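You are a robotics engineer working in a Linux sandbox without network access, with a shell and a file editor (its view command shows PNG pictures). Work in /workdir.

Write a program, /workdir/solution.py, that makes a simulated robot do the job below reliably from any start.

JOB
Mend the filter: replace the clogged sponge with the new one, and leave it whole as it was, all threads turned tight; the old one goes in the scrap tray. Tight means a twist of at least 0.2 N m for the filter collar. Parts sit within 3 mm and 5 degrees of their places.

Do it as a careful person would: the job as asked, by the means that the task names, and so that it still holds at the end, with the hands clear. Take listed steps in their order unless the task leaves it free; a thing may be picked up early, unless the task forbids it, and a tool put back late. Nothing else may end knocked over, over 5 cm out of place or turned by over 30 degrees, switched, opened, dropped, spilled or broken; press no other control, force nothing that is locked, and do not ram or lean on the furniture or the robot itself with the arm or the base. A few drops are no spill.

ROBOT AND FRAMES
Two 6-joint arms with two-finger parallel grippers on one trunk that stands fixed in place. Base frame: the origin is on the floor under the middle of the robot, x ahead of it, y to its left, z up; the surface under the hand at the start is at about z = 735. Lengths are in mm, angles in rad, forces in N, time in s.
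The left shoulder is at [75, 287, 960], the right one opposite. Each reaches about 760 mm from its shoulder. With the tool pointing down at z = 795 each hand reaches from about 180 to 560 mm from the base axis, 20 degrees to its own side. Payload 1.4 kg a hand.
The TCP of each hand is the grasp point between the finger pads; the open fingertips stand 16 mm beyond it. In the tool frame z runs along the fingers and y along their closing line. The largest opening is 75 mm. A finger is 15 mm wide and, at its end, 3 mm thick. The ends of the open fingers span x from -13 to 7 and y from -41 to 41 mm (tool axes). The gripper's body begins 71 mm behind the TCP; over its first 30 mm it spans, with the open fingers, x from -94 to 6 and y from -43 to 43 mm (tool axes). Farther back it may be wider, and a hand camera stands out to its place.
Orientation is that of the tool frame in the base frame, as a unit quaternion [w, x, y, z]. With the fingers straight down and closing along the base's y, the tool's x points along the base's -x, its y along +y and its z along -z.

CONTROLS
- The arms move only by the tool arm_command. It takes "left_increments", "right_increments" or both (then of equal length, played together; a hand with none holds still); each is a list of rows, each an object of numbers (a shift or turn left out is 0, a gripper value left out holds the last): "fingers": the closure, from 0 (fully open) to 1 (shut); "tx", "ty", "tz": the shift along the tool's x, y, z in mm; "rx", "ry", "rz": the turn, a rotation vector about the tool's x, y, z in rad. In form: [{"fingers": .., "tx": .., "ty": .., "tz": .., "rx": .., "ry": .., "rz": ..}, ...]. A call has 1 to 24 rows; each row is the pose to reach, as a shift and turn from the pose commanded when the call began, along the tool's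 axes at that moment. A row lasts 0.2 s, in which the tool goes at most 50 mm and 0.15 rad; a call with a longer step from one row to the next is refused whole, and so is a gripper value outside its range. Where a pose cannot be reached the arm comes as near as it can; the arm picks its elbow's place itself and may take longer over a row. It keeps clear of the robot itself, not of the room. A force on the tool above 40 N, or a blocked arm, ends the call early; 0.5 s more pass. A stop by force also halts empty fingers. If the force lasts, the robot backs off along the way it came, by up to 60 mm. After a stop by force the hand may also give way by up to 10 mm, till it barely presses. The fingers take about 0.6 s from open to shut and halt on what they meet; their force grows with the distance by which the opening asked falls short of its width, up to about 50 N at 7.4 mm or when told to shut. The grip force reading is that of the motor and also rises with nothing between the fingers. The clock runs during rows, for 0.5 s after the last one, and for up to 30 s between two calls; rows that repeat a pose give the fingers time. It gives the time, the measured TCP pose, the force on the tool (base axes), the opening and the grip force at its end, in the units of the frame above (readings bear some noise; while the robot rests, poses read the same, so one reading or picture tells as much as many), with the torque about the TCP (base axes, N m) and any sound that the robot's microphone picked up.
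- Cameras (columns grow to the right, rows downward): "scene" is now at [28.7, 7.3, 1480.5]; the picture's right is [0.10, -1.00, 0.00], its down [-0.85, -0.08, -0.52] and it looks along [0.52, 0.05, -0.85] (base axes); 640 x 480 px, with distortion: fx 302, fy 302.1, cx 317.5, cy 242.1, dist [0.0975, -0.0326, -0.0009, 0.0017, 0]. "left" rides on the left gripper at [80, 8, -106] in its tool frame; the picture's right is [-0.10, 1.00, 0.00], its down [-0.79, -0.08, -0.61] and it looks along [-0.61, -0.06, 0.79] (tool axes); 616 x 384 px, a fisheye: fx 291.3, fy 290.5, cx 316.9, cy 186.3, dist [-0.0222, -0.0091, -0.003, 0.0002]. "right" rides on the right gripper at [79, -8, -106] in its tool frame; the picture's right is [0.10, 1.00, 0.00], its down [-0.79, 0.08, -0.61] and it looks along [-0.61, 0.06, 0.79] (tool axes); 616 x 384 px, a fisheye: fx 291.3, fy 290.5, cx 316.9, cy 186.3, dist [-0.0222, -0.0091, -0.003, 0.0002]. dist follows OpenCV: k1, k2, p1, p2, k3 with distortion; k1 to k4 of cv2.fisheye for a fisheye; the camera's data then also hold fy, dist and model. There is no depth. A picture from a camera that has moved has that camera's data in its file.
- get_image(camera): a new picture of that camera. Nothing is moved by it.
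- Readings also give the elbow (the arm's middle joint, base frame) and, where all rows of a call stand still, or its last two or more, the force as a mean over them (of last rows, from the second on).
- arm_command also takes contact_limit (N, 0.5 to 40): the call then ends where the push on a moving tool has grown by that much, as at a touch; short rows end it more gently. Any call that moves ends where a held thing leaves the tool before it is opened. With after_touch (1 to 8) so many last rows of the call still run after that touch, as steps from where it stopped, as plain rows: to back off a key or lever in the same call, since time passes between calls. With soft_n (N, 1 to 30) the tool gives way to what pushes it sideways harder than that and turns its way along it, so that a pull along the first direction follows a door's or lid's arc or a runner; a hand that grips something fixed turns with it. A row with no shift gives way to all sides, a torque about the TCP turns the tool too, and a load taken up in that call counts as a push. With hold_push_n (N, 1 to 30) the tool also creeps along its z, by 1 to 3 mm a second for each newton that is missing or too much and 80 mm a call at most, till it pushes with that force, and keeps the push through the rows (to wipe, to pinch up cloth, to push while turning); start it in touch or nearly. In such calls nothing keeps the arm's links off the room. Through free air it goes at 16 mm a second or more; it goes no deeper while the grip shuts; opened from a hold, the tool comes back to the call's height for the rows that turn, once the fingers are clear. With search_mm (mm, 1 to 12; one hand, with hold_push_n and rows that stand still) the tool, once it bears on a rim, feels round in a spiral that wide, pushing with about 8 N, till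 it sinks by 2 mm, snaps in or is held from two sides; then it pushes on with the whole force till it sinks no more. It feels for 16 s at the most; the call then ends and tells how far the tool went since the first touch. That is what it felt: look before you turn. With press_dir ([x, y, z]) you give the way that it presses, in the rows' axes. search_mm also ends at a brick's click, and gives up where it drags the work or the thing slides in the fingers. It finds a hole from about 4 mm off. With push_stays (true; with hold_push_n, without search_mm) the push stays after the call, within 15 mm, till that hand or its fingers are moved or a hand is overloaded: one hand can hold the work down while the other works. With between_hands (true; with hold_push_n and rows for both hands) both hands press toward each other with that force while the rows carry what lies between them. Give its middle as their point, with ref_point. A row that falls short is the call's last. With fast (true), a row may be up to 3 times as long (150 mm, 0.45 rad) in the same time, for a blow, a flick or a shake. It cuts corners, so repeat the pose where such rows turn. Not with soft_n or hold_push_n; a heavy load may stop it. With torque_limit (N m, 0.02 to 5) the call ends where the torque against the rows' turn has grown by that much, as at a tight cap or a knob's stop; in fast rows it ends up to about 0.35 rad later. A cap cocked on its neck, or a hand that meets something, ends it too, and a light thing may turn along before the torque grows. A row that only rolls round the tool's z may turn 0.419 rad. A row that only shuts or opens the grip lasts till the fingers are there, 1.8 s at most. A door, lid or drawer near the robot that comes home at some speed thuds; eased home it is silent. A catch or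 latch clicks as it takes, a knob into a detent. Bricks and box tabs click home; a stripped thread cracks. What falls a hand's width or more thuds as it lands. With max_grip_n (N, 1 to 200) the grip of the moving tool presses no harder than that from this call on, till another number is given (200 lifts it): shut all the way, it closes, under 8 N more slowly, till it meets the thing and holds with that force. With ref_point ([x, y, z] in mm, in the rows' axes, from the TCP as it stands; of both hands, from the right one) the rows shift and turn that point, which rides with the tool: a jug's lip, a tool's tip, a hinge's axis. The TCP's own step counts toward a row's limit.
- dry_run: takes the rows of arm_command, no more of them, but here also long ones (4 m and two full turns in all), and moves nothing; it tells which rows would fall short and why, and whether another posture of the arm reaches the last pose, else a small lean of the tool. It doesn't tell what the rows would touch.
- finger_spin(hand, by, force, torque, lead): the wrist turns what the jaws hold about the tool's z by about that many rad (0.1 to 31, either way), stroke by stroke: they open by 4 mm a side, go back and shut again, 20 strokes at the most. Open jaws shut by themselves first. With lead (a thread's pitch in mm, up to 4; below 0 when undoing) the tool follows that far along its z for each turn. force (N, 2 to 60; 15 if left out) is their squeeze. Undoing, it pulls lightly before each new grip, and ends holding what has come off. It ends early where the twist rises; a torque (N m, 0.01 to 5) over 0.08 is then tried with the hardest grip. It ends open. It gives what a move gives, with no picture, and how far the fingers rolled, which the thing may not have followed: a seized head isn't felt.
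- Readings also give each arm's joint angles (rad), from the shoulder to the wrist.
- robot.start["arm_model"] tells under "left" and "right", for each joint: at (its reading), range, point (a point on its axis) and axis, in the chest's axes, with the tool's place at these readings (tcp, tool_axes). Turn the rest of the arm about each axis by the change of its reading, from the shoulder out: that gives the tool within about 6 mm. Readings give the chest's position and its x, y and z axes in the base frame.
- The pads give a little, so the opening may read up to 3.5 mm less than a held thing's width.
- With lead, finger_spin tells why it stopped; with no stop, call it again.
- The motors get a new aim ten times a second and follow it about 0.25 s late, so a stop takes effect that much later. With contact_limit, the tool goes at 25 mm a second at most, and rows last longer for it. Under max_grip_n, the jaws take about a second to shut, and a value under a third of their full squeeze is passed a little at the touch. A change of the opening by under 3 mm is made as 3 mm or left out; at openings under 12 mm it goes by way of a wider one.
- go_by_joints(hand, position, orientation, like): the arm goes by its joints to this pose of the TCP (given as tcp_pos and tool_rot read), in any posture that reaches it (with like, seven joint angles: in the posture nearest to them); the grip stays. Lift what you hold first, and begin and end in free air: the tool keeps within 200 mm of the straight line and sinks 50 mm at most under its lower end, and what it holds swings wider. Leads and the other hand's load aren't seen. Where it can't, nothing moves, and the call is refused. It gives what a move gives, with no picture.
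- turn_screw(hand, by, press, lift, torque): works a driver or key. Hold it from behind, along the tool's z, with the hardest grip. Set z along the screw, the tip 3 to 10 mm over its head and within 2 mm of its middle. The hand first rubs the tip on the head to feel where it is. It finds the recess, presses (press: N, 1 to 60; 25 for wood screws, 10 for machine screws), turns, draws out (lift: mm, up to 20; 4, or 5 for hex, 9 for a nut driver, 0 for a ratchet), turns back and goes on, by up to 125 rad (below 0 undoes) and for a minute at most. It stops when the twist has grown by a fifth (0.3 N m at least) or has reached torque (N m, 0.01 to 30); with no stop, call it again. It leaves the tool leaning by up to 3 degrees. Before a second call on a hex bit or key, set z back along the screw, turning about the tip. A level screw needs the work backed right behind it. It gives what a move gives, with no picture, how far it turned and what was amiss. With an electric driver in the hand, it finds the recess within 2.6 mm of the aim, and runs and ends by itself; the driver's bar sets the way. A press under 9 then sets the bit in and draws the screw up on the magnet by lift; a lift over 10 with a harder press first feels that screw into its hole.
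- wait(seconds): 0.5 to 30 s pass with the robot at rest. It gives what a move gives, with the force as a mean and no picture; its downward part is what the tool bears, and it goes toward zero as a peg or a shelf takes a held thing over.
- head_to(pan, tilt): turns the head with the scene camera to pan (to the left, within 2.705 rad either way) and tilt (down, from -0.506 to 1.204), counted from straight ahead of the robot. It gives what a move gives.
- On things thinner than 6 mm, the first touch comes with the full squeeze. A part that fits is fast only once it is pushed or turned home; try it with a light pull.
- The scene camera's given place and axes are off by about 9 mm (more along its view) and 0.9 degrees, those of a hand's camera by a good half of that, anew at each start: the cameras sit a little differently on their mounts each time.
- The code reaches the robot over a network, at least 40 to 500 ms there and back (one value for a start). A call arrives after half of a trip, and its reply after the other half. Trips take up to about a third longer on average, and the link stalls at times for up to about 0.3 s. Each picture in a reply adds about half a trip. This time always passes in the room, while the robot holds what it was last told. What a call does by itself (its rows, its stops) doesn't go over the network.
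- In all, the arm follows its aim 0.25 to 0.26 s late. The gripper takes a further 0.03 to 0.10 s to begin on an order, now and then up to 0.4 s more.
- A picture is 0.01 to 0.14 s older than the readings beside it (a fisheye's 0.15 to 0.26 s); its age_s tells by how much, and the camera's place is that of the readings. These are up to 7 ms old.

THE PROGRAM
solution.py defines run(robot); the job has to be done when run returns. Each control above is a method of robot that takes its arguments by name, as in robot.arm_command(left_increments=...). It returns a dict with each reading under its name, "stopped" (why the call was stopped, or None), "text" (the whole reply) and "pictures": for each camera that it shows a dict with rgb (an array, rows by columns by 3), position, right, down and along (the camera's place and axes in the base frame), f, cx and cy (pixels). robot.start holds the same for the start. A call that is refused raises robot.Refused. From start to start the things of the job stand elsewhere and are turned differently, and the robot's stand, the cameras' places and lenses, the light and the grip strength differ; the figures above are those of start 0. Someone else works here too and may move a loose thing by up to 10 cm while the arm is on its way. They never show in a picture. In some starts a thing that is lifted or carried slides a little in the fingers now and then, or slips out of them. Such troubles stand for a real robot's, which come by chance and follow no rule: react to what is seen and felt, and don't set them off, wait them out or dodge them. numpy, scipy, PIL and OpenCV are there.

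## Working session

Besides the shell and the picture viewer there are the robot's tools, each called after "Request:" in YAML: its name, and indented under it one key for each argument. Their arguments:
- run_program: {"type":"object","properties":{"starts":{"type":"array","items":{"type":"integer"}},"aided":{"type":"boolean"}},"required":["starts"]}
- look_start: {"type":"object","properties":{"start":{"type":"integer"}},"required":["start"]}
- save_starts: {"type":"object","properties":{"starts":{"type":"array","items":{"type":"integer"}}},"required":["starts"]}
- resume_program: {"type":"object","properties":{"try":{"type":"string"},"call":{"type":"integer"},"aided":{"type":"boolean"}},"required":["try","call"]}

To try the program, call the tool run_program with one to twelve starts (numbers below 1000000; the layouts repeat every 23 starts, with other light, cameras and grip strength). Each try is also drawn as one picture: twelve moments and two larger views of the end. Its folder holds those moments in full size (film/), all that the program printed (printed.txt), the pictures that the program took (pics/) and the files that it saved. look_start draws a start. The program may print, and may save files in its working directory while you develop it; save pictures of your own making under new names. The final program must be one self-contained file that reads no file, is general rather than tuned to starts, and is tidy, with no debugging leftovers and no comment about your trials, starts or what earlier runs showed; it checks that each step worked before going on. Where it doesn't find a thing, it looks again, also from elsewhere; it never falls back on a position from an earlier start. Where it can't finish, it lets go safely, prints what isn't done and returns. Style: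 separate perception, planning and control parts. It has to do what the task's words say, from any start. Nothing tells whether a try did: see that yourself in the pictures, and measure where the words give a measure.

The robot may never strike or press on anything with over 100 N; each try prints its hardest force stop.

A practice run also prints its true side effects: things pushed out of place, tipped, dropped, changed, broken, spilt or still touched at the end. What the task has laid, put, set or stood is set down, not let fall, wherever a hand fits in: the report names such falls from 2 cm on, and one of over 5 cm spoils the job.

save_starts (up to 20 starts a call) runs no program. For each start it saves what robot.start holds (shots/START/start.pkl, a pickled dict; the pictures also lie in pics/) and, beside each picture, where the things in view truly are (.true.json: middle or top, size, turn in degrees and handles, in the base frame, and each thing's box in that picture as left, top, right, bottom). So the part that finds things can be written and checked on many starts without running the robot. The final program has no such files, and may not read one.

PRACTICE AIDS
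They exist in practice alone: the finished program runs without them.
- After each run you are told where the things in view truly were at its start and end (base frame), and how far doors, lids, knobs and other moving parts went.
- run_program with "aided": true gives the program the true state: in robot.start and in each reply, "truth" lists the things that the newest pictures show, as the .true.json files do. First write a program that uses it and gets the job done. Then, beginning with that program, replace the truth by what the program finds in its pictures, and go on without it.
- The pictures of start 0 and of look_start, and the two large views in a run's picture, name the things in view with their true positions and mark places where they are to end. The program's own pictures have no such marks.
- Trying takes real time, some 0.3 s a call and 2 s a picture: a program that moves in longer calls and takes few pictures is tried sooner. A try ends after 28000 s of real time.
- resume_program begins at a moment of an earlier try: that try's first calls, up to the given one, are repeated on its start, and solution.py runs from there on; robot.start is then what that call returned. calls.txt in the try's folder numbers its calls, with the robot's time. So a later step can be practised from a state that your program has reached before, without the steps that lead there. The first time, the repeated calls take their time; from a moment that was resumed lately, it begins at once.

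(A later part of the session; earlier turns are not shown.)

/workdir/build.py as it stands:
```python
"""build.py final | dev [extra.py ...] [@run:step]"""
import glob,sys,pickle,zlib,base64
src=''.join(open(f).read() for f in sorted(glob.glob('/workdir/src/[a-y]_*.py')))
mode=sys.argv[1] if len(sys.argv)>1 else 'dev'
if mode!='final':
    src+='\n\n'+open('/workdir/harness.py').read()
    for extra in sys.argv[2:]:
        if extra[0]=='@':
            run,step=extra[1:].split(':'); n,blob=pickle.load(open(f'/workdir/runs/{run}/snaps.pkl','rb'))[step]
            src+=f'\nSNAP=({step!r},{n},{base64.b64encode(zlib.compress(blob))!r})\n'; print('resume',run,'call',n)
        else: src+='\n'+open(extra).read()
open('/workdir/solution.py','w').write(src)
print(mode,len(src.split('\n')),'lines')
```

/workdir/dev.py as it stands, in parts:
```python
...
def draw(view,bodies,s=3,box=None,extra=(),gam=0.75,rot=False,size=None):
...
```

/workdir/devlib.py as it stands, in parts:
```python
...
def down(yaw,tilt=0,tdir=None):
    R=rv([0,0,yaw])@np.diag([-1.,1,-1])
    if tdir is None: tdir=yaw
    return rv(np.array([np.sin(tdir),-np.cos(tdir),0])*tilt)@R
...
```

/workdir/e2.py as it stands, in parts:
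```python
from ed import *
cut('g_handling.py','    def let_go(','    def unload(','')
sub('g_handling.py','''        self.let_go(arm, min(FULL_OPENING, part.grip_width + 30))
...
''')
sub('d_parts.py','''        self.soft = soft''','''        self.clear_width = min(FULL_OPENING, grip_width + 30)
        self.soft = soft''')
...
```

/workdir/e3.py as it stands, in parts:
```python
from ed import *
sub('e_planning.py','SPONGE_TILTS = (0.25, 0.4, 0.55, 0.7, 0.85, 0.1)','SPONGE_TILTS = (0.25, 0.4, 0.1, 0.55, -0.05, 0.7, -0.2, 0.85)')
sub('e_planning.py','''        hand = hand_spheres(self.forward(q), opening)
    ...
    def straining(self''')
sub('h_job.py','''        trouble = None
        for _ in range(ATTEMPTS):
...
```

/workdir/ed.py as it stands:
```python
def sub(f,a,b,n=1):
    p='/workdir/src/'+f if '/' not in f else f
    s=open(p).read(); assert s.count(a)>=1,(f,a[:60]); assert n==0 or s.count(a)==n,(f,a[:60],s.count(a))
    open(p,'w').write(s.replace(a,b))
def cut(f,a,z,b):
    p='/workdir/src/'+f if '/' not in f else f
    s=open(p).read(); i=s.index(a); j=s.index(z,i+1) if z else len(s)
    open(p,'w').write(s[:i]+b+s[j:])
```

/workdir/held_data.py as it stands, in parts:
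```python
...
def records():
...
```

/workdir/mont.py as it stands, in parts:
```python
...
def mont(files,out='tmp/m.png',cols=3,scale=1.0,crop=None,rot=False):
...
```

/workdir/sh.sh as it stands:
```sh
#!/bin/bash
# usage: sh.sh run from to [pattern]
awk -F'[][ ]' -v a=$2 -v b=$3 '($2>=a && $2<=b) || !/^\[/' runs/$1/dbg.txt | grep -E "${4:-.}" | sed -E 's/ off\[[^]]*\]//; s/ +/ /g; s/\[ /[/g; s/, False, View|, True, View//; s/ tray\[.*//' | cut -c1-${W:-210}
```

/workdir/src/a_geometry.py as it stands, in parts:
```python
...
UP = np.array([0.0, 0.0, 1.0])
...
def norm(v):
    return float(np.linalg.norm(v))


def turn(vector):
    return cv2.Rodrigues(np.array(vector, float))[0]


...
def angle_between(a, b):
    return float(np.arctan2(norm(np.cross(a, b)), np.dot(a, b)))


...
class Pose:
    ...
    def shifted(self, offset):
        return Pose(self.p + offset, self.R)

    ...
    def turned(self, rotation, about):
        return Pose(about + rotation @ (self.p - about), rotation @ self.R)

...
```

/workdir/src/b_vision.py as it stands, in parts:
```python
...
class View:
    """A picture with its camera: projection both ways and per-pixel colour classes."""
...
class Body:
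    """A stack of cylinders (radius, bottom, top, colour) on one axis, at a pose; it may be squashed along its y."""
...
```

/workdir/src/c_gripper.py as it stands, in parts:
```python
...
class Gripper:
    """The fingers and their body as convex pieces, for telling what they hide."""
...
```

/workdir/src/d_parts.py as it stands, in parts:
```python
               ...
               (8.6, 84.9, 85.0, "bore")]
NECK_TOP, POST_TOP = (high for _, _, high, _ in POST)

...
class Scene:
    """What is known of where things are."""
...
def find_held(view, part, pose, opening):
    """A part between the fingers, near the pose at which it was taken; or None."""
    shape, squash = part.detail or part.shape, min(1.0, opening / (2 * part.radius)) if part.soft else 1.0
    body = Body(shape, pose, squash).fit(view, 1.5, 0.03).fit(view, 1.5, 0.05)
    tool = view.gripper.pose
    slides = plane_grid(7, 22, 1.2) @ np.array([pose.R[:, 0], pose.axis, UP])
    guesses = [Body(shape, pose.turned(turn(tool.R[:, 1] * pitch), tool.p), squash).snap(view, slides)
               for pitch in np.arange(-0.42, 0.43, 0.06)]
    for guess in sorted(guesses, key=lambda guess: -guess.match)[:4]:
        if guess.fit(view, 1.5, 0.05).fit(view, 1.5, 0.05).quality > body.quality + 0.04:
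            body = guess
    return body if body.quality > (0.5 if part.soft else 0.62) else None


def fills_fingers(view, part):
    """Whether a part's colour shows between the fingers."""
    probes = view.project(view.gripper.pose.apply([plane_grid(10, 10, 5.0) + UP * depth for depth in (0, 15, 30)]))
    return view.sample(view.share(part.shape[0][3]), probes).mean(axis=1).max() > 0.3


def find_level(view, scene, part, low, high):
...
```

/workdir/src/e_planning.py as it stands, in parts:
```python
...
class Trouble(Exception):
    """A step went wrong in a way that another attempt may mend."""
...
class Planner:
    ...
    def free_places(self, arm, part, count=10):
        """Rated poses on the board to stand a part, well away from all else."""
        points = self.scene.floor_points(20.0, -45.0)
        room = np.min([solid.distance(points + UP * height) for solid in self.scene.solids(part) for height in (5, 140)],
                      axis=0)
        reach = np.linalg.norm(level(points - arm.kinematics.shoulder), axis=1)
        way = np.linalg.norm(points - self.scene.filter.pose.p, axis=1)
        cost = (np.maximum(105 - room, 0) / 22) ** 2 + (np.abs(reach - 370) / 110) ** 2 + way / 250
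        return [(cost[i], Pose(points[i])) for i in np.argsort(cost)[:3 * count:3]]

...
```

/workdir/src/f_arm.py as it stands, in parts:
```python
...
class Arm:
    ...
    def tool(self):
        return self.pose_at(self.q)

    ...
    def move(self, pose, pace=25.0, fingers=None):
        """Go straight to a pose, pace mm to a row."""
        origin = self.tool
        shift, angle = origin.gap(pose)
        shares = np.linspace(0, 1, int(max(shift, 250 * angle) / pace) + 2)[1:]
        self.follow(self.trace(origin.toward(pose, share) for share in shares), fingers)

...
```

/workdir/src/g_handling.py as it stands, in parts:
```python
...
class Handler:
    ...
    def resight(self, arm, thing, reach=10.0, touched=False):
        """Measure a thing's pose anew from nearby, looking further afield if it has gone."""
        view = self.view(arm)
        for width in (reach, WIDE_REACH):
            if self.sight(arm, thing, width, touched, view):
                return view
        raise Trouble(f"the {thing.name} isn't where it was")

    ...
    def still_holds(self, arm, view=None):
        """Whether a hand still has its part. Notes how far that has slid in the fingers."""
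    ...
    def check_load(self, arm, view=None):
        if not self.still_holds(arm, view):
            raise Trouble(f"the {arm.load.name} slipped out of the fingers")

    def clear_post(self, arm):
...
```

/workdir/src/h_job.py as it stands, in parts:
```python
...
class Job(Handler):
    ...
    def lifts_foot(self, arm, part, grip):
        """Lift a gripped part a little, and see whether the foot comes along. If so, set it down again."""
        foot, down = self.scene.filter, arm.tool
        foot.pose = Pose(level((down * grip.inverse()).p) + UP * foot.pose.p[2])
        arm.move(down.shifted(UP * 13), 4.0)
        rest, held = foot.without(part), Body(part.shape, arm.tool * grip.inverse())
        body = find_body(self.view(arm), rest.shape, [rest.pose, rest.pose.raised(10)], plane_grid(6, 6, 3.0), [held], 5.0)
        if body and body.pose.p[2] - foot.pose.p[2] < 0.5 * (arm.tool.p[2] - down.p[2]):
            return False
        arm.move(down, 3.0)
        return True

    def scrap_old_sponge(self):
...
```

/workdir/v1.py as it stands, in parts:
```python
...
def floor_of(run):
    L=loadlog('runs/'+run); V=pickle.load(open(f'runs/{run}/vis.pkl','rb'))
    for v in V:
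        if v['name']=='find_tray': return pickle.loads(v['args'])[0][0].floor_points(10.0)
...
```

View /workdir/tmp/m.png

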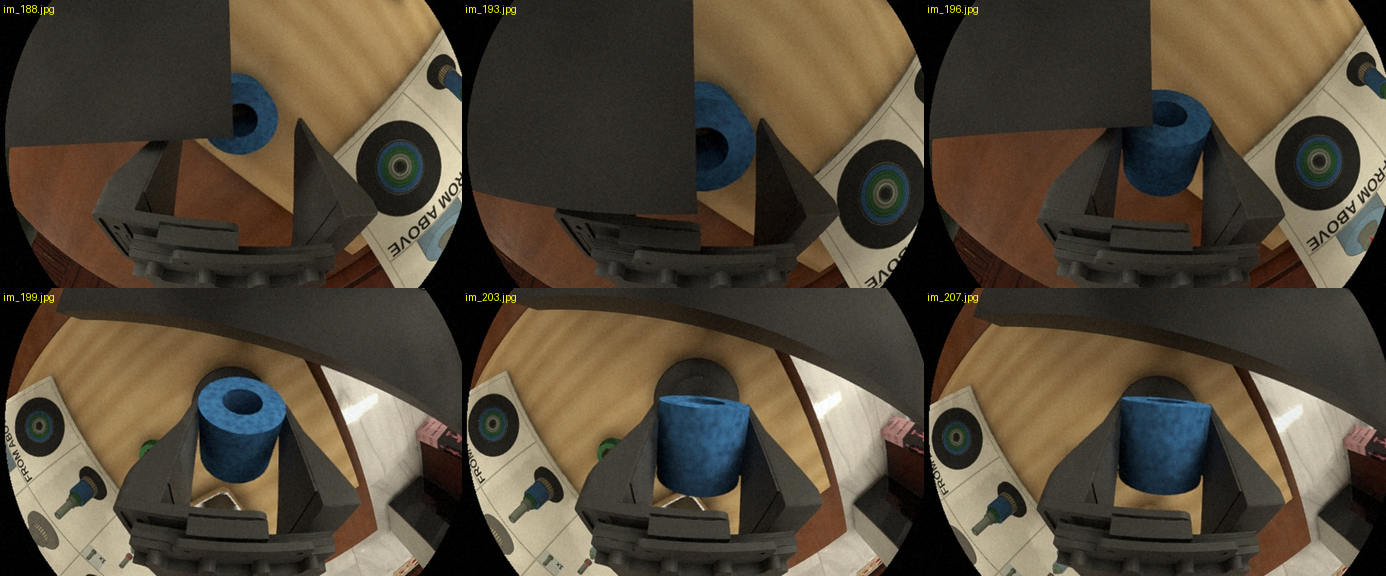

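```bash
cd /workdir && cat > t_sp.py <<'E'
from held_data import *
import time
sc=Scene(); P={p.name:p for p in sc.parts}
def rview(r):
    p=dict(r['pic']); p['rgb']=np.array(Image.open(f'runs/{r["run"]}/im_{r["i"]:03d}.jpg'))
    return View(p,r['cam'],Gripper(r['tool'],r['op']),floor_of(r['run']))
S=[r for r in records() if 'sponge' in r['name'] and r['name'] in r['truth']]
rows=[]; ims=[]; rng=np.random.default_rng(0)
for r in S[::int(sys.argv[1])]+[r for r in S if r['run']=='024_start74' and r['name'][0]=='n']:
    v=rview(r); T=r['truth'][r['name']]; part=P[r['name']]
    for k in range(2):
        prior=r['prior'].turned(turn(r['tool'].R[:,1]*k*rng.uniform(-1.4,1.4)),r['tool'].p)
        t=time.time(); b=find_held(v,part,prior,r['op']); dt=time.time()-t
        tilt=np.degrees(angle_between(UP,b.pose.axis)) if b else -1
        err=min(abs(tilt-T['tilt']),abs(180-tilt-T['tilt'])) if b else 99
        rows.append((k,err,b.quality if b else 0,dt))
        if err>4.5 or b.quality<0.6:
            print(r['run'],r['i'],r['name'][0],k,'tilt %.0f true %d q%.2f'%(tilt,T['tilt'],b.quality if b else 0),'w',r['op'])
            ims.append(draw(v,[b or Body(part.shape,prior)],size=230))
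A=np.array(rows)
for k in (0,1): B=A[A[:,0]==k]; print(k,len(B),'err',np.percentile(B[:,1],[50,90]),'q',np.percentile(B[:,2],[5,25,50]),'dt',B[:,3].max())
if ims: mont(ims[:24],cols=6)
E
./py - <<'E'
from ed import *
sub('d_parts.py','''NECK_TOP, POST_TOP =''','''SPONGE_BORES = [(13.0, -0.1, 0, "bore"), (13.0, 50, 50.1, "bore")]
NECK_TOP, POST_TOP =''')
cut('d_parts.py','    shape, squash = part.detail or part.shape','    body = Body(shape, pose, squash).fit','''    shape = part.shape + SPONGE_BORES if part.soft else part.detail
    squash, play = (min(1.0, opening / (2 * part.radius)), 1.57) if part.soft else (1.0, 0.42)
''')
sub('d_parts.py','for pitch in np.arange(-0.42, 0.43, 0.06)]','for pitch in np.linspace(-play, play, 39 if part.soft else 15)]')
E
./py t_sp.py 3
```

```text
021_start66 189 n 1 tilt 5 true 0 q0.73 w 55.2
024_start74 147 c 0 tilt -1 true 0 q0.00 w 55.7
024_start74 147 c 1 tilt -1 true 0 q0.00 w 55.7
024_start74 196 n 1 tilt 18 true 72 q0.53 w 53.5
024_start74 215 n 0 tilt -1 true 178 q0.00 w 53.5
024_start74 215 n 1 tilt 169 true 178 q0.74 w 53.5
024_start77 169 n 0 tilt -1 true 0 q0.00 w 54.6
024_start77 169 n 1 tilt -1 true 0 q0.00 w 54.6
024_start74 211 n 1 tilt -1 true 88 q0.00 w 54.0
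024_start74 213 n 0 tilt -1 true 113 q0.00 w 53.5
024_start74 213 n 1 tilt 72 true 113 q0.81 w 53.5
024_start74 215 n 0 tilt -1 true 178 q0.00 w 53.5
024_start74 215 n 1 tilt -1 true 178 q0.00 w 53.5
0 75 err [0.45 2.1 ] q [0.   0.75 0.8 ] dt 0.5614080429077148
1 75 err [0.51 4.43] q [0.37 0.75 0.8 ] dt 0.5231344699859619
```

View /workdir/tmp/m.png

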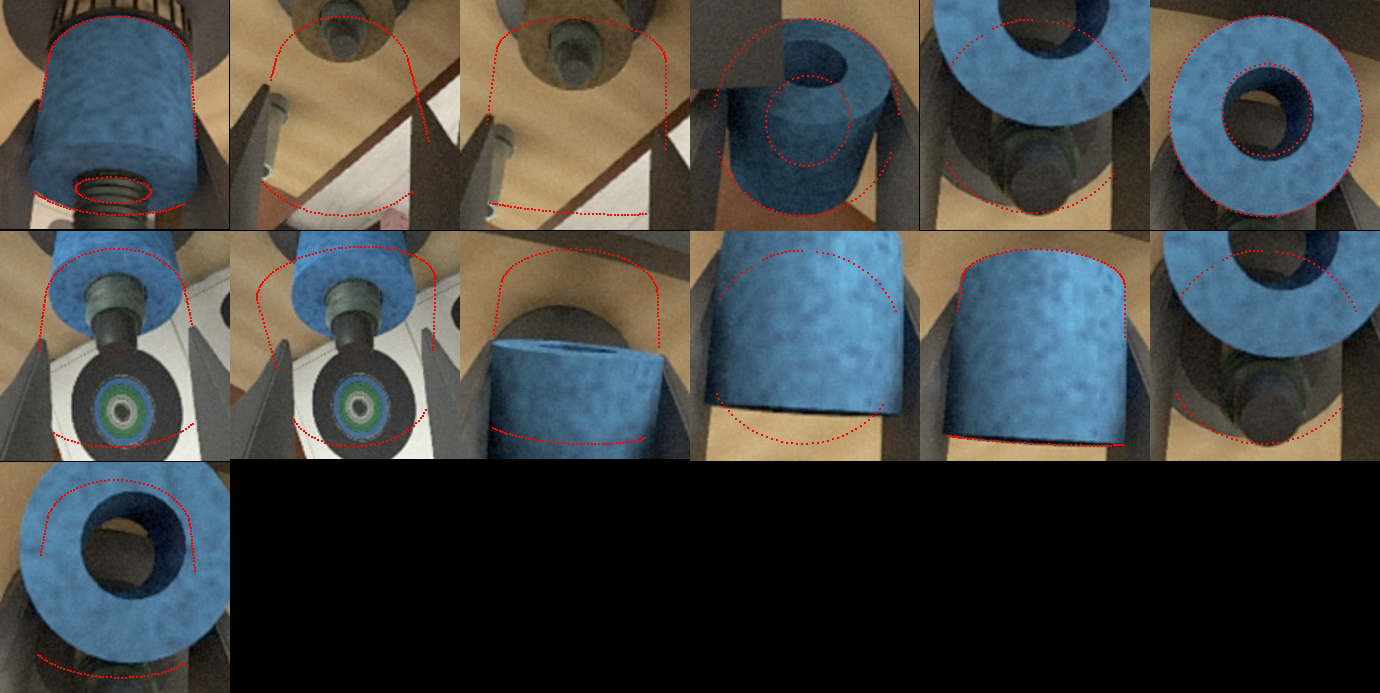

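```bash
cd /workdir && ./py - <<'E'
from ed import *
sub('d_parts.py','body.quality > (0.5 if part.soft else 0.62)','body.quality > (0.58 if part.soft else 0.62)')
sub('g_handling.py','''        if not self.still_holds(arm, view):
            raise Trouble(f"the {arm.load.name} slipped out of the fingers")
''','''        was = arm.grip
        if not self.still_holds(arm, view):
            raise Trouble(f"the {arm.load.name} slipped out of the fingers")
        if angle_between(arm.grip.axis, was.axis) > 0.45:
            raise Trouble(f"the {arm.load.name} has turned in the fingers")
''')
sub('g_handling.py','''                return view
        raise Trouble(f"the {thing.name} isn't where it was")''','''                return view
        thing.pose = None
        raise Trouble(f"the {thing.name} isn't where it was")''')
sub('g_handling.py','''"""Measure a thing's pose anew from nearby, looking further afield if it has gone."""''','''"""Measure a thing's pose anew from nearby. If it doesn't show further afield either, it counts as lost."""''')
sub('e_planning.py','way = np.linalg.norm(points - self.scene.filter.pose.p, axis=1)','way = np.linalg.norm(points - (self.scene.filter.pose or self.scene.board).p, axis=1)')
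sub('h_job.py','''        arm.move(down, 3.0)
        return True
''','''        arm.move(down.shifted(-UP * 2), 3.0)
        return arm.tool.p[2] - down.p[2] < 5
''')
E
W=200 ./sh.sh 024_start77 150 185 'TROUBLE|held|recover|retrieve|level|thread_on|take' | head -30; echo; W=200 ./sh.sh 024_start89 150 260 'TROUBLE|load_height|recover|thread_on' | head -30
```

```text
[158 351s] held new sponge w 55.9 q0.86 [-1.8 0.3 1.1]/[3.3 -1.9] rel[-128.1 -12.5 76.6] true[-127. -12. 77.] new[301,64,821]y32t0
[158 351s] thread_on(left, [428. 68.1 783.7]/[0. 0.], 106, 35.00)
[160 355s] held new sponge w 55.9 q0.82 [-0.5 0.2 0.2]/[0.4 -1.5] rel[4.6 -1.2 176.4] true[3. 0. 175.] new[431,76,919]y46t3
[164 363s] held new sponge w 55.9 q0.83 [0. 0.2 -0.1]/[-0. -1.4] rel[0.1 -0.1 152.5] true[0. 1. 151.] new[428,77,895]y46t4
[165 368s] TEXT ['stopped in row 14 (left hand): the held thing left the tool; the commanded pose is now the measured one']
[167 369s] held new sponge w 54.6 None rel[-0.4 0.4 123.2] true[1. -1. 65.] new[428,76,809]y50t0
[167 369s] TROUBLE in thread_on : the new sponge slipped out of the fingers
[167 369s] recover()
[169 370s] held new sponge w 54.6 None rel[-0.5 0.4 123.4] true[1. -1. 65.] new[428,76,809]y50t0
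[171 374s] retrieve(new sponge)
[173 378s] level new sponge 42.17 m0.90 q0.88 [-0.1 0.2 42.2] foot[427,77,805]y-77t0 new[428,76,809]y50t0
[175 382s] take(left, collar, [-3.5 0. 19. ]/[14.2 0. ])
[185 401s] held collar w 43.2 q0.81 [2.7 0. -0.5]/[-0.4 0.3] rel[-66.9 -138.1 53.4] true[-66. -136. 52.] collar[361,-59,796]y-93t1
[185 401s] thread_on(left, [429.4 67.6 832.9]/[0. 0.], 106, 95.00)

[170 428s] thread_on(right, [392.4 7.8 783.8]/[0. 0.], 106, 35.00)
[178 447s] = load_height(right) 98.2 r [390.7 7.7 878.6] F[0. 0.5 1.5] T[-9 8 -4] w54.2 g0.7 foot[408,10,805]y-49t0 new[408,10,866]y-70t1
[180 452s] = load_height(right) 41.5 r [392.4 9.2 821. ] F[-1. 0.1 2.2] T[-9 1 1] w54.4 g1.2 foot[408,10,805]y-49t0 new[409,10,809]y-69t0
[180 452s] = thread_on r [392.4 9.2 821. ] F[-1. 0.1 2.2] T[-9 1 1] w54.4 g1.2 foot[408,10,805]y-49t0 new[409,10,809]y-69t0 collar[291,-92,752]y-10t0 tube[349,163,786]y-16t0 clogged[513,225,773]y-20t0
[198 495s] thread_on(left, [391.4 6.9 835.2]/[0. 0.], 106, 95.00)
[214 534s] = load_height(left) 108.5 l [387.6 0.1 873.8] F[2.6 -1.4 6.3] T[4 6 4] w37.7 g54.2 foot[408,10,805]y-49t0 collar[411,11,860]y90t1
[216 540s] = load_height(left) 109.0 l [388.8 -1.4 874.3] F[3.9 -2.6 4.2] T[3 10 1] w37.7 g54.4 foot[408,9,805]y-49t0 collar[413,9,860]y90t2
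[218 547s] = load_height(left) 108.9 l [389.5 -2.5 874.1] F[-0.3 0.6 3.5] T[5 -2 -4] w37.7 g54.1 foot[408,9,805]y-49t0 collar[413,8,860]y89t2
[218 547s] TROUBLE in thread_on : the collar catches on the post
[218 547s] recover()
[221 552s] thread_on(left, [392. 5.7 833.6]/[0. 0.], 106, 95.00)
[237 587s] = load_height(left) 99.2 l [387.2 -1.1 865.1] F[-3.6 2.1 1. ] T[18 6 4] w37.7 g54.5 foot[410,9,805]y-49t0 collar[410,10,851]y90t0
[239 590s] = load_height(left) 99.2 l [386.5 -1.7 865.1] F[-1.3 1.2 1.9] T[13 29 -1] w37.7 g54.2 foot[410,9,805]y-49t0 collar[410,9,851]y90t0
[239 590s] = thread_on l [386.5 -1.7 865.1] F[-1.3 1.2 1.9] T[13 29 -1] w37.7 g54.2 foot[410,9,805]y-49t0 new[411,10,809]y-75t0 collar[410,9,851]y90t0 tube[349,163,786]y-16t0 clogged[513,225,773]y-20t
```

```bash
cd /workdir && ls runs/024_start77 | grep -v "^im_"; W=220 ./sh.sh 024_start89 198 216
```

```text
calls.txt
dbg.txt
film
film.png
log.pkl
pics
printed.txt
snaps.pkl
solution.py
vis.pkl
[198 495s] held collar w 37.7 q0.80 [4.3 -0. -0.8]/[-0.1 -0.2] rel[-116.2 -102.5 51. ] true[-116. -104. 51.] collar[292,-94,795]y-15t2
[198 495s] thread_on(left, [391.4 6.9 835.2]/[0. 0.], 106, 95.00)
[200 502s] = sight(left, filter, 24.00) ok Body([393.4 10.1 743.3]/[0.1 -0.4] m0.89 q0.84) -> [391.4 6.9 743.4] sh[-32.4 -2.8] foot[408,10,805]y-49t0
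[200 502s] held collar w 37.7 q0.83 [-0.3 -0. 0.2]/[0.6 0.1] rel[-1.7 -2.2 157.5] true[-1. -2. 158.] collar[407,8,902]y90t0
[203 511s] = settle([385.9 1.5 892.7]/[10.5 10.3], 0.80) err [-1.8 -2.9 -0.2] 0.004
[204 511s] = sight(left, filter, 6.00) ok Body([389.4 4.5 743.7]/[0.7 0.4] m0.88 q0.83) -> [391.1 5.3 743.8] sh[-32.4 -2.8] foot[408,10,805]y-49t0
[204 511s] held collar w 37.7 q0.83 [-0.2 0. 0.2]/[-0. -0.1] rel[-0.8 -0.9 133.8] true[1. 0. 135.] collar[409,10,879]y91t0
[207 520s] = settle([385.8 0.1 892.9]/[10.5 10.3], 0.80) err [-0.6 1.5 -2.7] 0.010
[208 520s] = sight(left, filter, 6.00) ok Body([390.7 4.9 743.8]/[0.6 0.4] m0.87 q0.82) -> [392. 5.6 743.8] sh[-32.4 -2.8] foot[408,10,805]y-49t0
[208 520s] held collar w 37.7 q0.82 [-0. 0. -0.]/[0.2 0. ] rel[-1. 1.6 131.6] true[1. 2. 132.] collar[409,12,876]y90t0
[211 529s] = settle([386.6 0.3 892.9]/[10.7 10.5], 0.80) err [0.7 1.1 1.3] 0.009
[212 529s] = sight(left, filter, 6.00) ok Body([392.1 5.6 743.5]/[0. 0.] m0.88 q0.82) -> [392. 5.7 743.6] sh[-32.4 -2.8] foot[408,10,805]y-49t0
[212 529s] held collar w 37.7 q0.83 [-0.1 0. 0.1]/[0. 0.] rel[0.4 1.2 135.8] true[2. 2. 137.] collar[410,12,881]y90t0
[214 534s] held collar w 37.7 q0.83 [-0.4 0. 0.3]/[0.4 -0.1] rel[1.1 -0.4 115.4] true[3. 1. 116.] collar[411,11,860]y90t1
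[214 534s] = load_height(left) 108.5 l [387.6 0.1 873.8] F[2.6 -1.4 6.3] T[4 6 4] w37.7 g54.2 foot[408,10,805]y-49t0 collar[411,11,860]y90t1
[216 540s] held collar w 37.7 q0.83 [0.1 0. -0.1]/[-0. -0.] rel[2.2 -2.3 116.3] true[5. 0. 116.] collar[413,9,860]y90t2
[216 540s] = load_height(left) 109.0 l [388.8 -1.4 874.3] F[3.9 -2.6 4.2] T[3 10 1] w37.7 g54.4 foot[408,9,805]y-49t0 collar[413,9,860]y90t2
```

```bash
cd /workdir && (./py mock.py 5 2>&1 | tail -3 & ./py mock.py 6 "drop:new sponge" 2>&1 | tail -3; wait); (./py mock.py 1 drop:collar 2>&1 | tail -3 & ./py mock.py 21 2>&1 | tail -3; wait); ./py build.py dev && wc -l solution.py
```

```text
5 sim 587s cpu 32s calls 314 troubles 0 worst (0, 'filter', 'left', 27) own (9, 157) q3 1.07 {'new sponge': 40.0, 'collar': 90.0, 'lift tube': 108.0} tray [ 0.3 -0. ]
6 sim 615s cpu 39s calls 329 troubles 1 worst (0, 'filter', 'right', 26) own (12, 144) q3 1.24 {'new sponge': 40.0, 'collar': 90.0, 'lift tube': 108.0} tray [ 14.2 -14.1]
21 sim 536s cpu 25s calls 274 troubles 0 worst (0, 'filter', 'left', 18) own (15, 29) q3 0.88 {'new sponge': 40.0, 'collar': 90.0, 'lift tube': 108.0} tray [-0.1 -0. ]
1 sim 590s cpu 34s calls 307 troubles 1 worst (0, 'filter', 'right', 33) own (35, 198) q3 0.86 {'new sponge': 40.0, 'collar': 90.0, 'lift tube': 108.0} tray [-0.  -0.1]
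dev 2487 lines
2486 solution.py
```

Request:
run_program:
  starts: [96,97,98,99,101,104,105,107,109,111,113,114]
  aided: true

```text
start 96: the program ran to its end; ended at 720 s after 334 calls; force stops 0; side effects: none; picture: runs/025_start96/film.png
truly, at the start (base frame, mm): filter foot middle [437.0, -121.0, 805.0], turned -87.0 degrees; new sponge middle [378.0, -276.0, 769.0], turned 40.0 degrees; filter collar middle [437.0, -121.0, 842.0], turned -87.0 degrees; lift tube middle [437.0, -121.0, 895.0], turned -87.0 degrees; clogged sponge middle [437.0, -121.0, 809.0], turned -87.0 degrees; airlift scrap top [442.0, 80.0, 748.0], turned -86.0 degrees; scrap tray middle [442.0, 80.0, 755.0], turned -86.0 degrees; filter work board middle [504.0, -97.0, 739.0], turned -86.0 degrees; filter leaflet middle [662.0, -87.0, 877.0], turned -86.0 degrees
truly, at the end (base frame, mm): filter foot middle [445.0, -117.0, 805.0], turned -154.0 degrees; new sponge middle [444.0, -117.0, 809.0], turned -11.0 degrees; filter collar middle [445.0, -117.0, 842.0], turned 111.0 degrees; lift tube middle [445.0, -117.0, 895.0], turned -86.0 degrees; clogged sponge middle [450.0, 78.0, 773.0], turned -76.0 degrees; airlift scrap top [443.0, 80.0, 748.0], turned -86.0 degrees

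start 97: the program ran to its end; ended at 553 s after 246 calls; force stops 0; side effects: none; picture: runs/025_start97/film.png
truly, at the start (base frame, mm): filter foot middle [237.0, -197.0, 805.0], turned -156.0 degrees; filter collar middle [237.0, -197.0, 842.0], turned -156.0 degrees; lift tube middle [237.0, -197.0, 895.0], turned -156.0 degrees; clogged sponge middle [237.0, -197.0, 809.0], turned -156.0 degrees; airlift scrap top [453.0, -172.0, 748.0], turned -135.0 degrees; filter work board middle [361.0, -335.0, 739.0], turned -135.0 degrees; filter leaflet middle [474.0, -447.0, 877.0], turned -135.0 degrees; scrap tray middle [453.0, -172.0, 755.0], turned -135.0 degrees
truly, at the end (base frame, mm): filter foot middle [241.0, -198.0, 805.0], turned -129.0 degrees; new sponge middle [174.0, -483.0, 769.0], turned 87.0 degrees; filter collar middle [353.0, -294.0, 752.0], turned -124.0 degrees; lift tube middle [334.0, -73.0, 786.0], turned -99.0 degrees; clogged sponge middle [454.0, -173.0, 773.0], turned 171.0 degrees; airlift scrap top [453.0, -172.0, 748.0], turned -135.0 degrees; filter leaflet middle [474.0, -447.0, 877.0], turned -135.0 degrees; filter work board middle [361.0, -335.0, 739.0], turned -135.0 degrees; scrap tray middle [453.0, -172.0, 755.0], turned -135.0 degrees
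Gave up because the new sponge slipped out of the fingers. Not done: put the new sponge on; screw the collar on tight; push the lift tube home.

start 98: the program ran to its end; ended at 724 s after 339 calls; force stops 0; side effects: none; picture: runs/025_start98/film.png
truly, at the start (base frame, mm): filter foot middle [244.0, 166.0, 805.0], turned -63.0 degrees; new sponge middle [481.0, 189.0, 769.0], turned 70.0 degrees; filter collar middle [244.0, 166.0, 842.0], turned -63.0 degrees; lift tube middle [244.0, 166.0, 895.0], turned -63.0 degrees; clogged sponge middle [244.0, 166.0, 809.0], turned -63.0 degrees; airlift scrap top [210.0, 369.0, 748.0], turned -44.0 degrees; scrap tray middle [210.0, 369.0, 755.0], turned -44.0 degrees; filter leaflet middle [485.0, 393.0, 877.0], turned -44.0 degrees; filter work board middle [374.0, 279.0, 739.0], turned -44.0 degrees
truly, at the end (base frame, mm): filter foot middle [242.0, 146.0, 805.0], turned -121.0 degrees; new sponge middle [242.0, 145.0, 809.0], turned -66.0 degrees; filter collar middle [242.0, 146.0, 842.0], turned -110.0 degrees; lift tube middle [242.0, 146.0, 895.0], turned -110.0 degrees; clogged sponge middle [231.0, 375.0, 773.0], turned -63.0 degrees; airlift scrap top [212.0, 370.0, 748.0], turned -44.0 degrees; scrap tray middle [212.0, 370.0, 755.0], turned -44.0 degrees; filter leaflet middle [485.0, 393.0, 877.0], turned -44.0 degrees; filter work board middle [374.0, 279.0, 739.0], turned -44.0 degrees

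start 99: the program ran to its end; ended at 828 s after 349 calls; force stops 0; side effects: none; picture: runs/025_start99/film.png
truly, at the start (base frame, mm): filter foot middle [375.0, 20.0, 805.0], turned -54.0 degrees; new sponge middle [450.0, -153.0, 769.0], turned 165.0 degrees; filter collar middle [375.0, 20.0, 842.0], turned -54.0 degrees; lift tube middle [375.0, 20.0, 895.0], turned -54.0 degrees; clogged sponge middle [375.0, 20.0, 809.0], turned -54.0 degrees; airlift scrap top [457.0, 215.0, 748.0], turned -90.0 degrees; scrap tray middle [457.0, 215.0, 755.0], turned -90.0 degrees; filter work board middle [508.0, 35.0, 739.0], turned -90.0 degrees; filter leaflet middle [667.0, 36.0, 877.0], turned -90.0 degrees
truly, at the end (base frame, mm): filter foot middle [391.0, 7.0, 805.0], turned 163.0 degrees; new sponge middle [390.0, 6.0, 809.0], turned 32.0 degrees; filter collar middle [391.0, 7.0, 842.0], turned -175.0 degrees; lift tube middle [391.0, 7.0, 895.0], turned -26.0 degrees; clogged sponge middle [457.0, 217.0, 773.0], turned -9.0 degrees; airlift scrap top [458.0, 215.0, 748.0], turned -90.0 degrees; scrap tray middle [458.0, 215.0, 755.0], turned -90.0 degrees

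start 101: the program ran to its end; ended at 730 s after 349 calls; force stops 0; side effects: none; picture: runs/025_start101/film.png
truly, at the start (base frame, mm): filter foot middle [421.0, 15.0, 805.0], turned -89.0 degrees; new sponge middle [462.0, -159.0, 769.0], turned -37.0 degrees; filter collar middle [421.0, 15.0, 842.0], turned -89.0 degrees; lift tube middle [421.0, 15.0, 895.0], turned -89.0 degrees; clogged sponge middle [421.0, 15.0, 809.0], turned -89.0 degrees; airlift scrap top [410.0, 151.0, 748.0], turned -89.0 degrees; scrap tray middle [410.0, 151.0, 755.0], turned -89.0 degrees; filter work board middle [462.0, -28.0, 739.0], turned -89.0 degrees; filter leaflet middle [621.0, -25.0, 877.0], turned -89.0 degrees
truly, at the end (base frame, mm): filter foot middle [427.0, 3.0, 805.0], turned -140.0 degrees; new sponge middle [426.0, 3.0, 809.0], turned -34.0 degrees; filter collar middle [427.0, 3.0, 842.0], turned 139.0 degrees; lift tube middle [427.0, 3.0, 895.0], turned -142.0 degrees; clogged sponge middle [409.0, 147.0, 773.0], turned -62.0 degrees; airlift scrap top [410.0, 151.0, 748.0], turned -89.0 degrees; scrap tray middle [410.0, 151.0, 755.0], turned -89.0 degrees

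start 104: the program ran to its end; ended at 714 s after 336 calls; force stops 0; side effects: none; picture: runs/025_start104/film.png
truly, at the start (base frame, mm): filter foot middle [382.0, -12.0, 805.0], turned -135.0 degrees; new sponge middle [538.0, -122.0, 769.0], turned 40.0 degrees; filter collar middle [382.0, -12.0, 842.0], turned -135.0 degrees; lift tube middle [382.0, -12.0, 895.0], turned -135.0 degrees; clogged sponge middle [382.0, -12.0, 809.0], turned -135.0 degrees; airlift scrap top [500.0, 149.0, 748.0], turned -90.0 degrees; scrap tray middle [500.0, 149.0, 755.0], turned -90.0 degrees; filter work board middle [550.0, -31.0, 739.0], turned -90.0 degrees
truly, at the end (base frame, mm): filter foot middle [388.0, -16.0, 805.0], turned 165.0 degrees; new sponge middle [388.0, -16.0, 809.0], turned -25.0 degrees; filter collar middle [388.0, -16.0, 842.0], turned 105.0 degrees; lift tube middle [388.0, -16.0, 895.0], turned -158.0 degrees; clogged sponge middle [507.0, 148.0, 773.0], turned -97.0 degrees; airlift scrap top [501.0, 149.0, 748.0], turned -90.0 degrees

start 105: the program ran to its end; ended at 668 s after 315 calls; force stops 0; side effects: none; picture: runs/025_start105/film.png
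truly, at the start (base frame, mm): filter foot middle [422.0, -53.0, 805.0], turned -69.0 degrees; new sponge middle [476.0, -288.0, 769.0], turned -109.0 degrees; filter collar middle [422.0, -53.0, 842.0], turned -69.0 degrees; lift tube middle [422.0, -53.0, 895.0], turned -69.0 degrees; clogged sponge middle [422.0, -53.0, 809.0], turned -69.0 degrees; airlift scrap top [511.0, 90.0, 748.0], turned -92.0 degrees; filter work board middle [554.0, -92.0, 739.0], turned -92.0 degrees; scrap tray middle [511.0, 90.0, 755.0], turned -92.0 degrees; filter leaflet middle [713.0, -98.0, 877.0], turned -92.0 degrees
truly, at the end (base frame, mm): filter foot middle [438.0, -58.0, 805.0], turned -153.0 degrees; new sponge middle [438.0, -58.0, 809.0], turned -157.0 degrees; filter collar middle [438.0, -58.0, 842.0], turned 126.0 degrees; lift tube middle [438.0, -58.0, 895.0], turned -45.0 degrees; clogged sponge middle [511.0, 88.0, 773.0], turned -44.0 degrees; airlift scrap top [511.0, 90.0, 748.0], turned -92.0 degrees

start 107: the program ran to its end; ended at 729 s after 323 calls; force stops 0; side effects: none; picture: runs/025_start107/film.png
truly, at the start (base frame, mm): filter foot middle [352.0, 97.0, 805.0], turned -128.0 degrees; new sponge middle [417.0, -84.0, 769.0], turned -15.0 degrees; filter collar middle [352.0, 97.0, 842.0], turned -128.0 degrees; lift tube middle [352.0, 97.0, 895.0], turned -128.0 degrees; clogged sponge middle [352.0, 97.0, 809.0], turned -128.0 degrees; airlift scrap top [467.0, 254.0, 748.0], turned -90.0 degrees; scrap tray middle [467.0, 254.0, 755.0], turned -90.0 degrees; filter work board middle [518.0, 74.0, 739.0], turned -90.0 degrees; filter leaflet middle [677.0, 75.0, 877.0], turned -90.0 degrees
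truly, at the end (base frame, mm): filter foot middle [362.0, 101.0, 805.0], turned 135.0 degrees; new sponge middle [363.0, 101.0, 809.0], turned -99.0 degrees; filter collar middle [362.0, 101.0, 842.0], turned -169.0 degrees; lift tube middle [362.0, 101.0, 895.0], turned -128.0 degrees; clogged sponge middle [471.0, 249.0, 773.0], turned -80.0 degrees; airlift scrap top [467.0, 254.0, 748.0], turned -90.0 degrees; scrap tray middle [467.0, 254.0, 755.0], turned -90.0 degrees

start 109: the program ran to its end; ended at 684 s after 321 calls; force stops 0; side effects: none; picture: runs/025_start109/film.png
truly, at the start (base frame, mm): filter foot middle [332.0, -52.0, 805.0], turned -110.0 degrees; new sponge middle [456.0, -115.0, 769.0], turned 110.0 degrees; filter collar middle [332.0, -52.0, 842.0], turned -110.0 degrees; lift tube middle [332.0, -52.0, 895.0], turned -110.0 degrees; clogged sponge middle [332.0, -52.0, 809.0], turned -110.0 degrees; airlift scrap top [468.0, 96.0, 748.0], turned -90.0 degrees; scrap tray middle [468.0, 96.0, 755.0], turned -90.0 degrees; filter work board middle [517.0, -84.0, 739.0], turned -90.0 degrees; filter leaflet middle [676.0, -85.0, 877.0], turned -90.0 degrees
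truly, at the end (base frame, mm): filter foot middle [345.0, -45.0, 805.0], turned 128.0 degrees; new sponge middle [344.0, -46.0, 809.0], turned -7.0 degrees; filter collar middle [345.0, -45.0, 842.0], turned -171.0 degrees; lift tube middle [345.0, -45.0, 895.0], turned -133.0 degrees; clogged sponge middle [474.0, 96.0, 773.0], turned -71.0 degrees; airlift scrap top [468.0, 96.0, 748.0], turned -90.0 degrees

start 111: the program ran to its end; ended at 858 s after 408 calls; force stops 0; side effects: none; picture: runs/025_start111/film.png
truly, at the start (base frame, mm): filter foot middle [445.0, -1.0, 805.0], turned -85.0 degrees; new sponge middle [507.0, -145.0, 769.0], turned 133.0 degrees; filter collar middle [445.0, -1.0, 842.0], turned -85.0 degrees; lift tube middle [445.0, -1.0, 895.0], turned -85.0 degrees; clogged sponge middle [445.0, -1.0, 809.0], turned -85.0 degrees; airlift scrap top [446.0, 182.0, 748.0], turned -87.0 degrees; scrap tray middle [446.0, 182.0, 755.0], turned -87.0 degrees; filter work board middle [506.0, 6.0, 739.0], turned -87.0 degrees; filter leaflet middle [664.0, 15.0, 877.0], turned -87.0 degrees
truly, at the end (base frame, mm): filter foot middle [425.0, -18.0, 805.0], turned -129.0 degrees; new sponge middle [426.0, -19.0, 809.0], turned 103.0 degrees; filter collar middle [425.0, -18.0, 842.0], turned -64.0 degrees; lift tube middle [425.0, -18.0, 895.0], turned -76.0 degrees; clogged sponge middle [443.0, 184.0, 773.0], turned -51.0 degrees; scrap tray middle [446.0, 182.0, 755.0], turned -87.0 degrees

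start 113: the program ran to its end; ended at 712 s after 329 calls; force stops 0; side effects: none; picture: runs/025_start113/film.png
truly, at the start (base frame, mm): filter foot middle [343.0, -90.0, 805.0], turned -84.0 degrees; new sponge middle [490.0, -159.0, 769.0], turned -71.0 degrees; filter collar middle [343.0, -90.0, 842.0], turned -84.0 degrees; lift tube middle [343.0, -90.0, 895.0], turned -84.0 degrees; clogged sponge middle [343.0, -90.0, 809.0], turned -84.0 degrees; airlift scrap top [445.0, 199.0, 748.0], turned -88.0 degrees; scrap tray middle [445.0, 199.0, 755.0], turned -88.0 degrees; filter work board middle [501.0, 21.0, 739.0], turned -88.0 degrees; filter leaflet middle [660.0, 27.0, 877.0], turned -88.0 degrees
truly, at the end (base frame, mm): filter foot middle [358.0, -92.0, 805.0], turned -157.0 degrees; new sponge middle [359.0, -92.0, 809.0], turned -137.0 degrees; filter collar middle [358.0, -92.0, 842.0], turned 96.0 degrees; lift tube middle [358.0, -92.0, 895.0], turned -124.0 degrees; clogged sponge middle [443.0, 201.0, 773.0], turned -28.0 degrees; scrap tray middle [445.0, 199.0, 755.0], turned -88.0 degrees

start 114: the program ran to its end; ended at 875 s after 343 calls; force stops 1, the hardest at 40 N; side effects: none; picture: runs/025_start114/film.png
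truly, at the start (base frame, mm): filter foot middle [404.0, -49.0, 805.0], turned -67.0 degrees; new sponge middle [439.0, -266.0, 769.0], turned -24.0 degrees; filter collar middle [404.0, -49.0, 842.0], turned -67.0 degrees; lift tube middle [404.0, -49.0, 895.0], turned -67.0 degrees; clogged sponge middle [404.0, -49.0, 809.0], turned -67.0 degrees; airlift scrap top [497.0, 130.0, 748.0], turned -91.0 degrees; scrap tray middle [497.0, 130.0, 755.0], turned -91.0 degrees; filter work board middle [542.0, -52.0, 739.0], turned -91.0 degrees
truly, at the end (base frame, mm): filter foot middle [408.0, -52.0, 805.0], turned -159.0 degrees; new sponge middle [408.0, -53.0, 809.0], turned -93.0 degrees; filter collar middle [408.0, -52.0, 842.0], turned 112.0 degrees; lift tube middle [408.0, -52.0, 895.0], turned -78.0 degrees; clogged sponge middle [499.0, 131.0, 773.0], turned -36.0 degrees; airlift scrap top [497.0, 130.0, 748.0], turned -91.0 degrees
```

```bash
cd /workdir && cp -r src old/src_run025; for d in runs/025*; do echo "$d: $(grep TROUBLE $d/dbg.txt | sed -E 's/^\[([0-9]+) [0-9]+s\] +TROUBLE in/\1/' | tr '\n' ';' | cut -c1-420)"; done; W=200 ./sh.sh 025_start97 150 250 'TROUBLE|held new|take|clasp|sight.*new|TEXT|transfer' | head -50
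```

```text
runs/025_start101: 
runs/025_start104: 
runs/025_start105: 
runs/025_start107: 270 clasp : the fingers missed the collar;
runs/025_start109: 
runs/025_start111: 58 pull_tube : the lift tube doesn't come off;
runs/025_start113: 
runs/025_start114: 282 bear : stopped in row 6 (right hand): the force on the tool passed its limit at 40 N (the readings are from after the stop); the commanded pose is now the measured one;
runs/025_start96: 
runs/025_start97: 174 take : a pose was out of reach;182 take : a pose was out of reach;187 take : a pose was out of reach;193 take : the new sponge isn't where it was;209 take : the new sponge isn't where it was;235 thread_on : the new sponge slipped out of the fingers;237 set_down : the new sponge slipped out of the fingers;
runs/025_start98: 
runs/025_start99: 
[150 324s] TEXT ['stopped in row 2 (right hand): the held thing left the tool; the commanded pose is now the measured one']
[150 324s] = clasp(right, clogged sponge) r [241.9 -199.8 819.3] F[-0.6 0. 0.6] T[-4 -2 -10] w53.1 g2.5
[169 362s] = transfer(new sponge, (0.25, 0.40, 0.10, 0.55, -0.05, 0.70, -0.20, 0.85)) (right, [-3.5 0. 36. ]/[-11.4 -0. ])
[173 376s] = sight(right, new sponge, 135.00) ok Body([169.2 -462.2 745.6]/[-0.3 0.8] m0.69 q0.62) -> [168.6 -461.1 744.9] sh[2. -5.5] new[169,-448,769]y60t0
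[173 376s] = transfer(new sponge, (0.25, 0.40, 0.10, 0.55, -0.05, 0.70, -0.20, 0.85)) (right, [-3.5 0. 36. ]/[-11.4 -0. ])
[173 376s] take(right, new sponge, [-3.5 0. 36. ]/[-11.4 -0. ])
[174 380s] TEXT ["right hand out of reach, approached as far as the arm can: row 10 (row 10: the arm would meet the robot's body; short by 10.0 mm and 0.035 rad)"]
[174 380s] TROUBLE in take : a pose was out of reach
[176 384s] = transfer(new sponge, (0.25, 0.40, 0.10, 0.55, -0.05, 0.70, -0.20, 0.85)) (right, [-3.5 0. 36. ]/[-11.4 -0. ])
[178 388s] = sight(right, new sponge, 135.00) ok Body([168.4 -462.3 744.5]/[-0.3 0.8] m0.71 q0.64) -> [168.6 -461.1 744.3] sh[2.5 -5. ] new[169,-448,769]y60t0
[178 388s] = transfer(new sponge, (0.25, 0.40, 0.10, 0.55, -0.05, 0.70, -0.20, 0.85)) (right, [-3.5 0. 36. ]/[-11.4 -0. ])
[178 388s] take(right, new sponge, [-3.5 0. 36. ]/[-11.4 -0. ])
[180 394s] = sight(right, new sponge, 24.00) ok Body([166.2 -460.2 743.9]/[0. 2.1] m0.63 q0.58) -> [168.6 -461.1 744. ] sh[4.8 -7.2] new[169,-448,769]y60t0
[181 395s] TEXT ["right hand out of reach, approached as far as the arm can: row 1 (row 1: the arm would meet the robot's body; short by 5.0 mm and 0.017 rad)"]
[182 396s] TEXT ["right hand out of reach, approached as far as the arm can: row 1 (row 1: the arm would meet the robot's body; short by 8.0 mm and 0.0 rad)"]
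[182 396s] TROUBLE in take : a pose was out of reach
[184 400s] = transfer(new sponge, (0.25, 0.40, 0.10, 0.55, -0.05, 0.70, -0.20, 0.85)) (right, [-3.5 0. 36. ]/[-11.4 -0. ])
[186 405s] = sight(right, new sponge, 135.00) ok Body([169.8 -464.3 744.4]/[-0.1 0.4] m0.69 q0.63) -> [168.6 -461.1 744.3] sh[3.7 -4.4] new[169,-448,769]y60t0
[186 405s] = transfer(new sponge, (0.25, 0.40, 0.10, 0.55, -0.05, 0.70, -0.20, 0.85)) (right, [-3.5 0. 36. ]/[-11.4 -0. ])
[186 405s] take(right, new sponge, [-3.5 0. 36. ]/[-11.4 -0. ])
[187 409s] TEXT ["right hand out of reach, approached as far as the arm can: row 13 (row 13: the arm would meet the robot's body; short by 8.0 mm and 0.035 rad)"]
[187 409s] TROUBLE in take : a pose was out of reach
[189 413s] = transfer(new sponge, (0.25, 0.40, 0.10, 0.55, -0.05, 0.70, -0.20, 0.85)) (right, [-3.5 0. 36. ]/[-11.4 -0. ])
[191 418s] = sight(right, new sponge, 135.00) ok Body([169. -460.9 744.1]/[-0.3 0.5] m0.69 q0.63) -> [168.6 -461.1 744.1] sh[3.4 -4.9] new[169,-448,769]y60t0
[191 418s] = transfer(new sponge, (0.25, 0.40, 0.10, 0.55, -0.05, 0.70, -0.20, 0.85)) (right, [-3.5 0. 36. ]/[-11.4 -0. ])
[191 418s] take(right, new sponge, [-3.5 0. 36. ]/[-11.4 -0. ])
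[193 423s] = sight(right, new sponge, 24.00) MISSED Body([183.6 -486. 679.3]/[-4.9 3.6] m0.63 q0.42) -> [168.6 -461.1 744.1] sh[3.4 -4.9] new[169,-448,769]y60t0
[193 423s] = sight(right, new sponge, 135.00) MISSED Body([183.6 -486. 679.3]/[-4.9 3.6] m0.63 q0.42) -> [168.6 -461.1 744.1] sh[3.4 -4.9] new[169,-448,769]y60t0
[193 423s] TROUBLE in take : the new sponge isn't where it was
[203 448s] = transfer(new sponge, (0.25, 0.40, 0.10, 0.55, -0.05, 0.70, -0.20, 0.85)) (right, [-3.5 0. 36. ]/[-11.4 -0. ])
[207 461s] = sight(right, new sponge, 135.00) ok Body([170.2 -456.7 744.5]/[-0.3 0.4] m0.73 q0.62) -> [170.1 -456.4 744.4] sh[4.9 -1.9] new[169,-448,769]y60t0
[207 461s] = transfer(new sponge, (0.25, 0.40, 0.10, 0.55, -0.05, 0.70, -0.20, 0.85)) (right, [-3.5 0. 36. ]/[-11.4 -0. ])
[207 461s] take(right, new sponge, [-3.5 0. 36. ]/[-11.4 -0. ])
[209 466s] = sight(right, new sponge, 24.00) MISSED Body([181.6 -476.8 700.3]/[-6.1 6.3] m0.62 q0.40) -> [170.1 -456.4 744.4] sh[4.9 -1.9] new[169,-448,769]y60t0
[209 466s] = sight(right, new sponge, 135.00) MISSED Body([183.6 -479.8 690.1]/[-6.1 3.2] m0.62 q0.43) -> [170.1 -456.4 744.4] sh[4.9 -1.9] new[169,-448,769]y60t0
[209 466s] TROUBLE in take : the new sponge isn't where it was
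[219 492s] = transfer(new sponge, (0.25, 0.40, 0.10, 0.55, -0.05, 0.70, -0.20, 0.85)) (right, [-3.5 0. 36. ]/[-11.4 -0. ])
[223 504s] = sight(right, new sponge, 135.00) ok Body([170.6 -457.1 744.4]/[-0. 0.7] m0.71 q0.62) -> [181.7 -449. 744.3] sh[16.1 5.9] new[169,-448,769]y60t0
[223 504s] = transfer(new sponge, (0.25, 0.40, 0.10, 0.55, -0.05, 0.70, -0.20, 0.85)) (right, [-3.5 0. 36. ]/[-11.4 -0. ])
[223 504s] take(right, new sponge, [-3.5 0. 36. ]/[-11.4 -0. ])
[225 510s] = sight(right, new sponge, 24.00) ok Body([178.6 -447.4 742.9]/[1.1 0.6] m0.62 q0.57) -> [181.7 -449. 743.4] sh[18.7 3.5] new[169,-448,769]y60t0
[229 517s] = sight(right, new sponge, 6.00) ok Body([181. -450.8 742.5]/[1.5 0. ] m0.49 q0.46) -> [181.6 -450.3 743. ] sh[18.7 3.5] new[169,-448,769]y60t0
[230 520s] TEXT ['stopped in row 2 (right hand): the held thing left the tool; the commanded pose is now the measured one']
[230 520s] = clasp(right, new sponge) r [181.8 -444.6 778.9] F[0.2 0.2 0.3] T[-1 6 -1] w53.1 g1.4
[232 523s] held new sponge w 53.8 None rel[-60. -253. 80.3] true[-67. -285. 25.] new[174,-483,769]y87t0
[235 532s] held new sponge w 53.1 None rel[-13.7 -2.4 172.6] true[-67. -285. 25.] new[174,-483,769]y87t0
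[235 532s] TROUBLE in thread_on : the new sponge slipped out of the fingers
[237 538s] held new sponge w 53.1 None rel[25.1 -181.2 61.6] true[-67. -285. 25.] new[174,-483,769]y87t0
[237 538s] TROUBLE in set_down : the new sponge slipped out of the fingers
[239 540s] held new sponge w 53.1 None rel[25.1 -181.2 61.8] true[-67. -285. 25.] new[174,-483,769]y87t0
```

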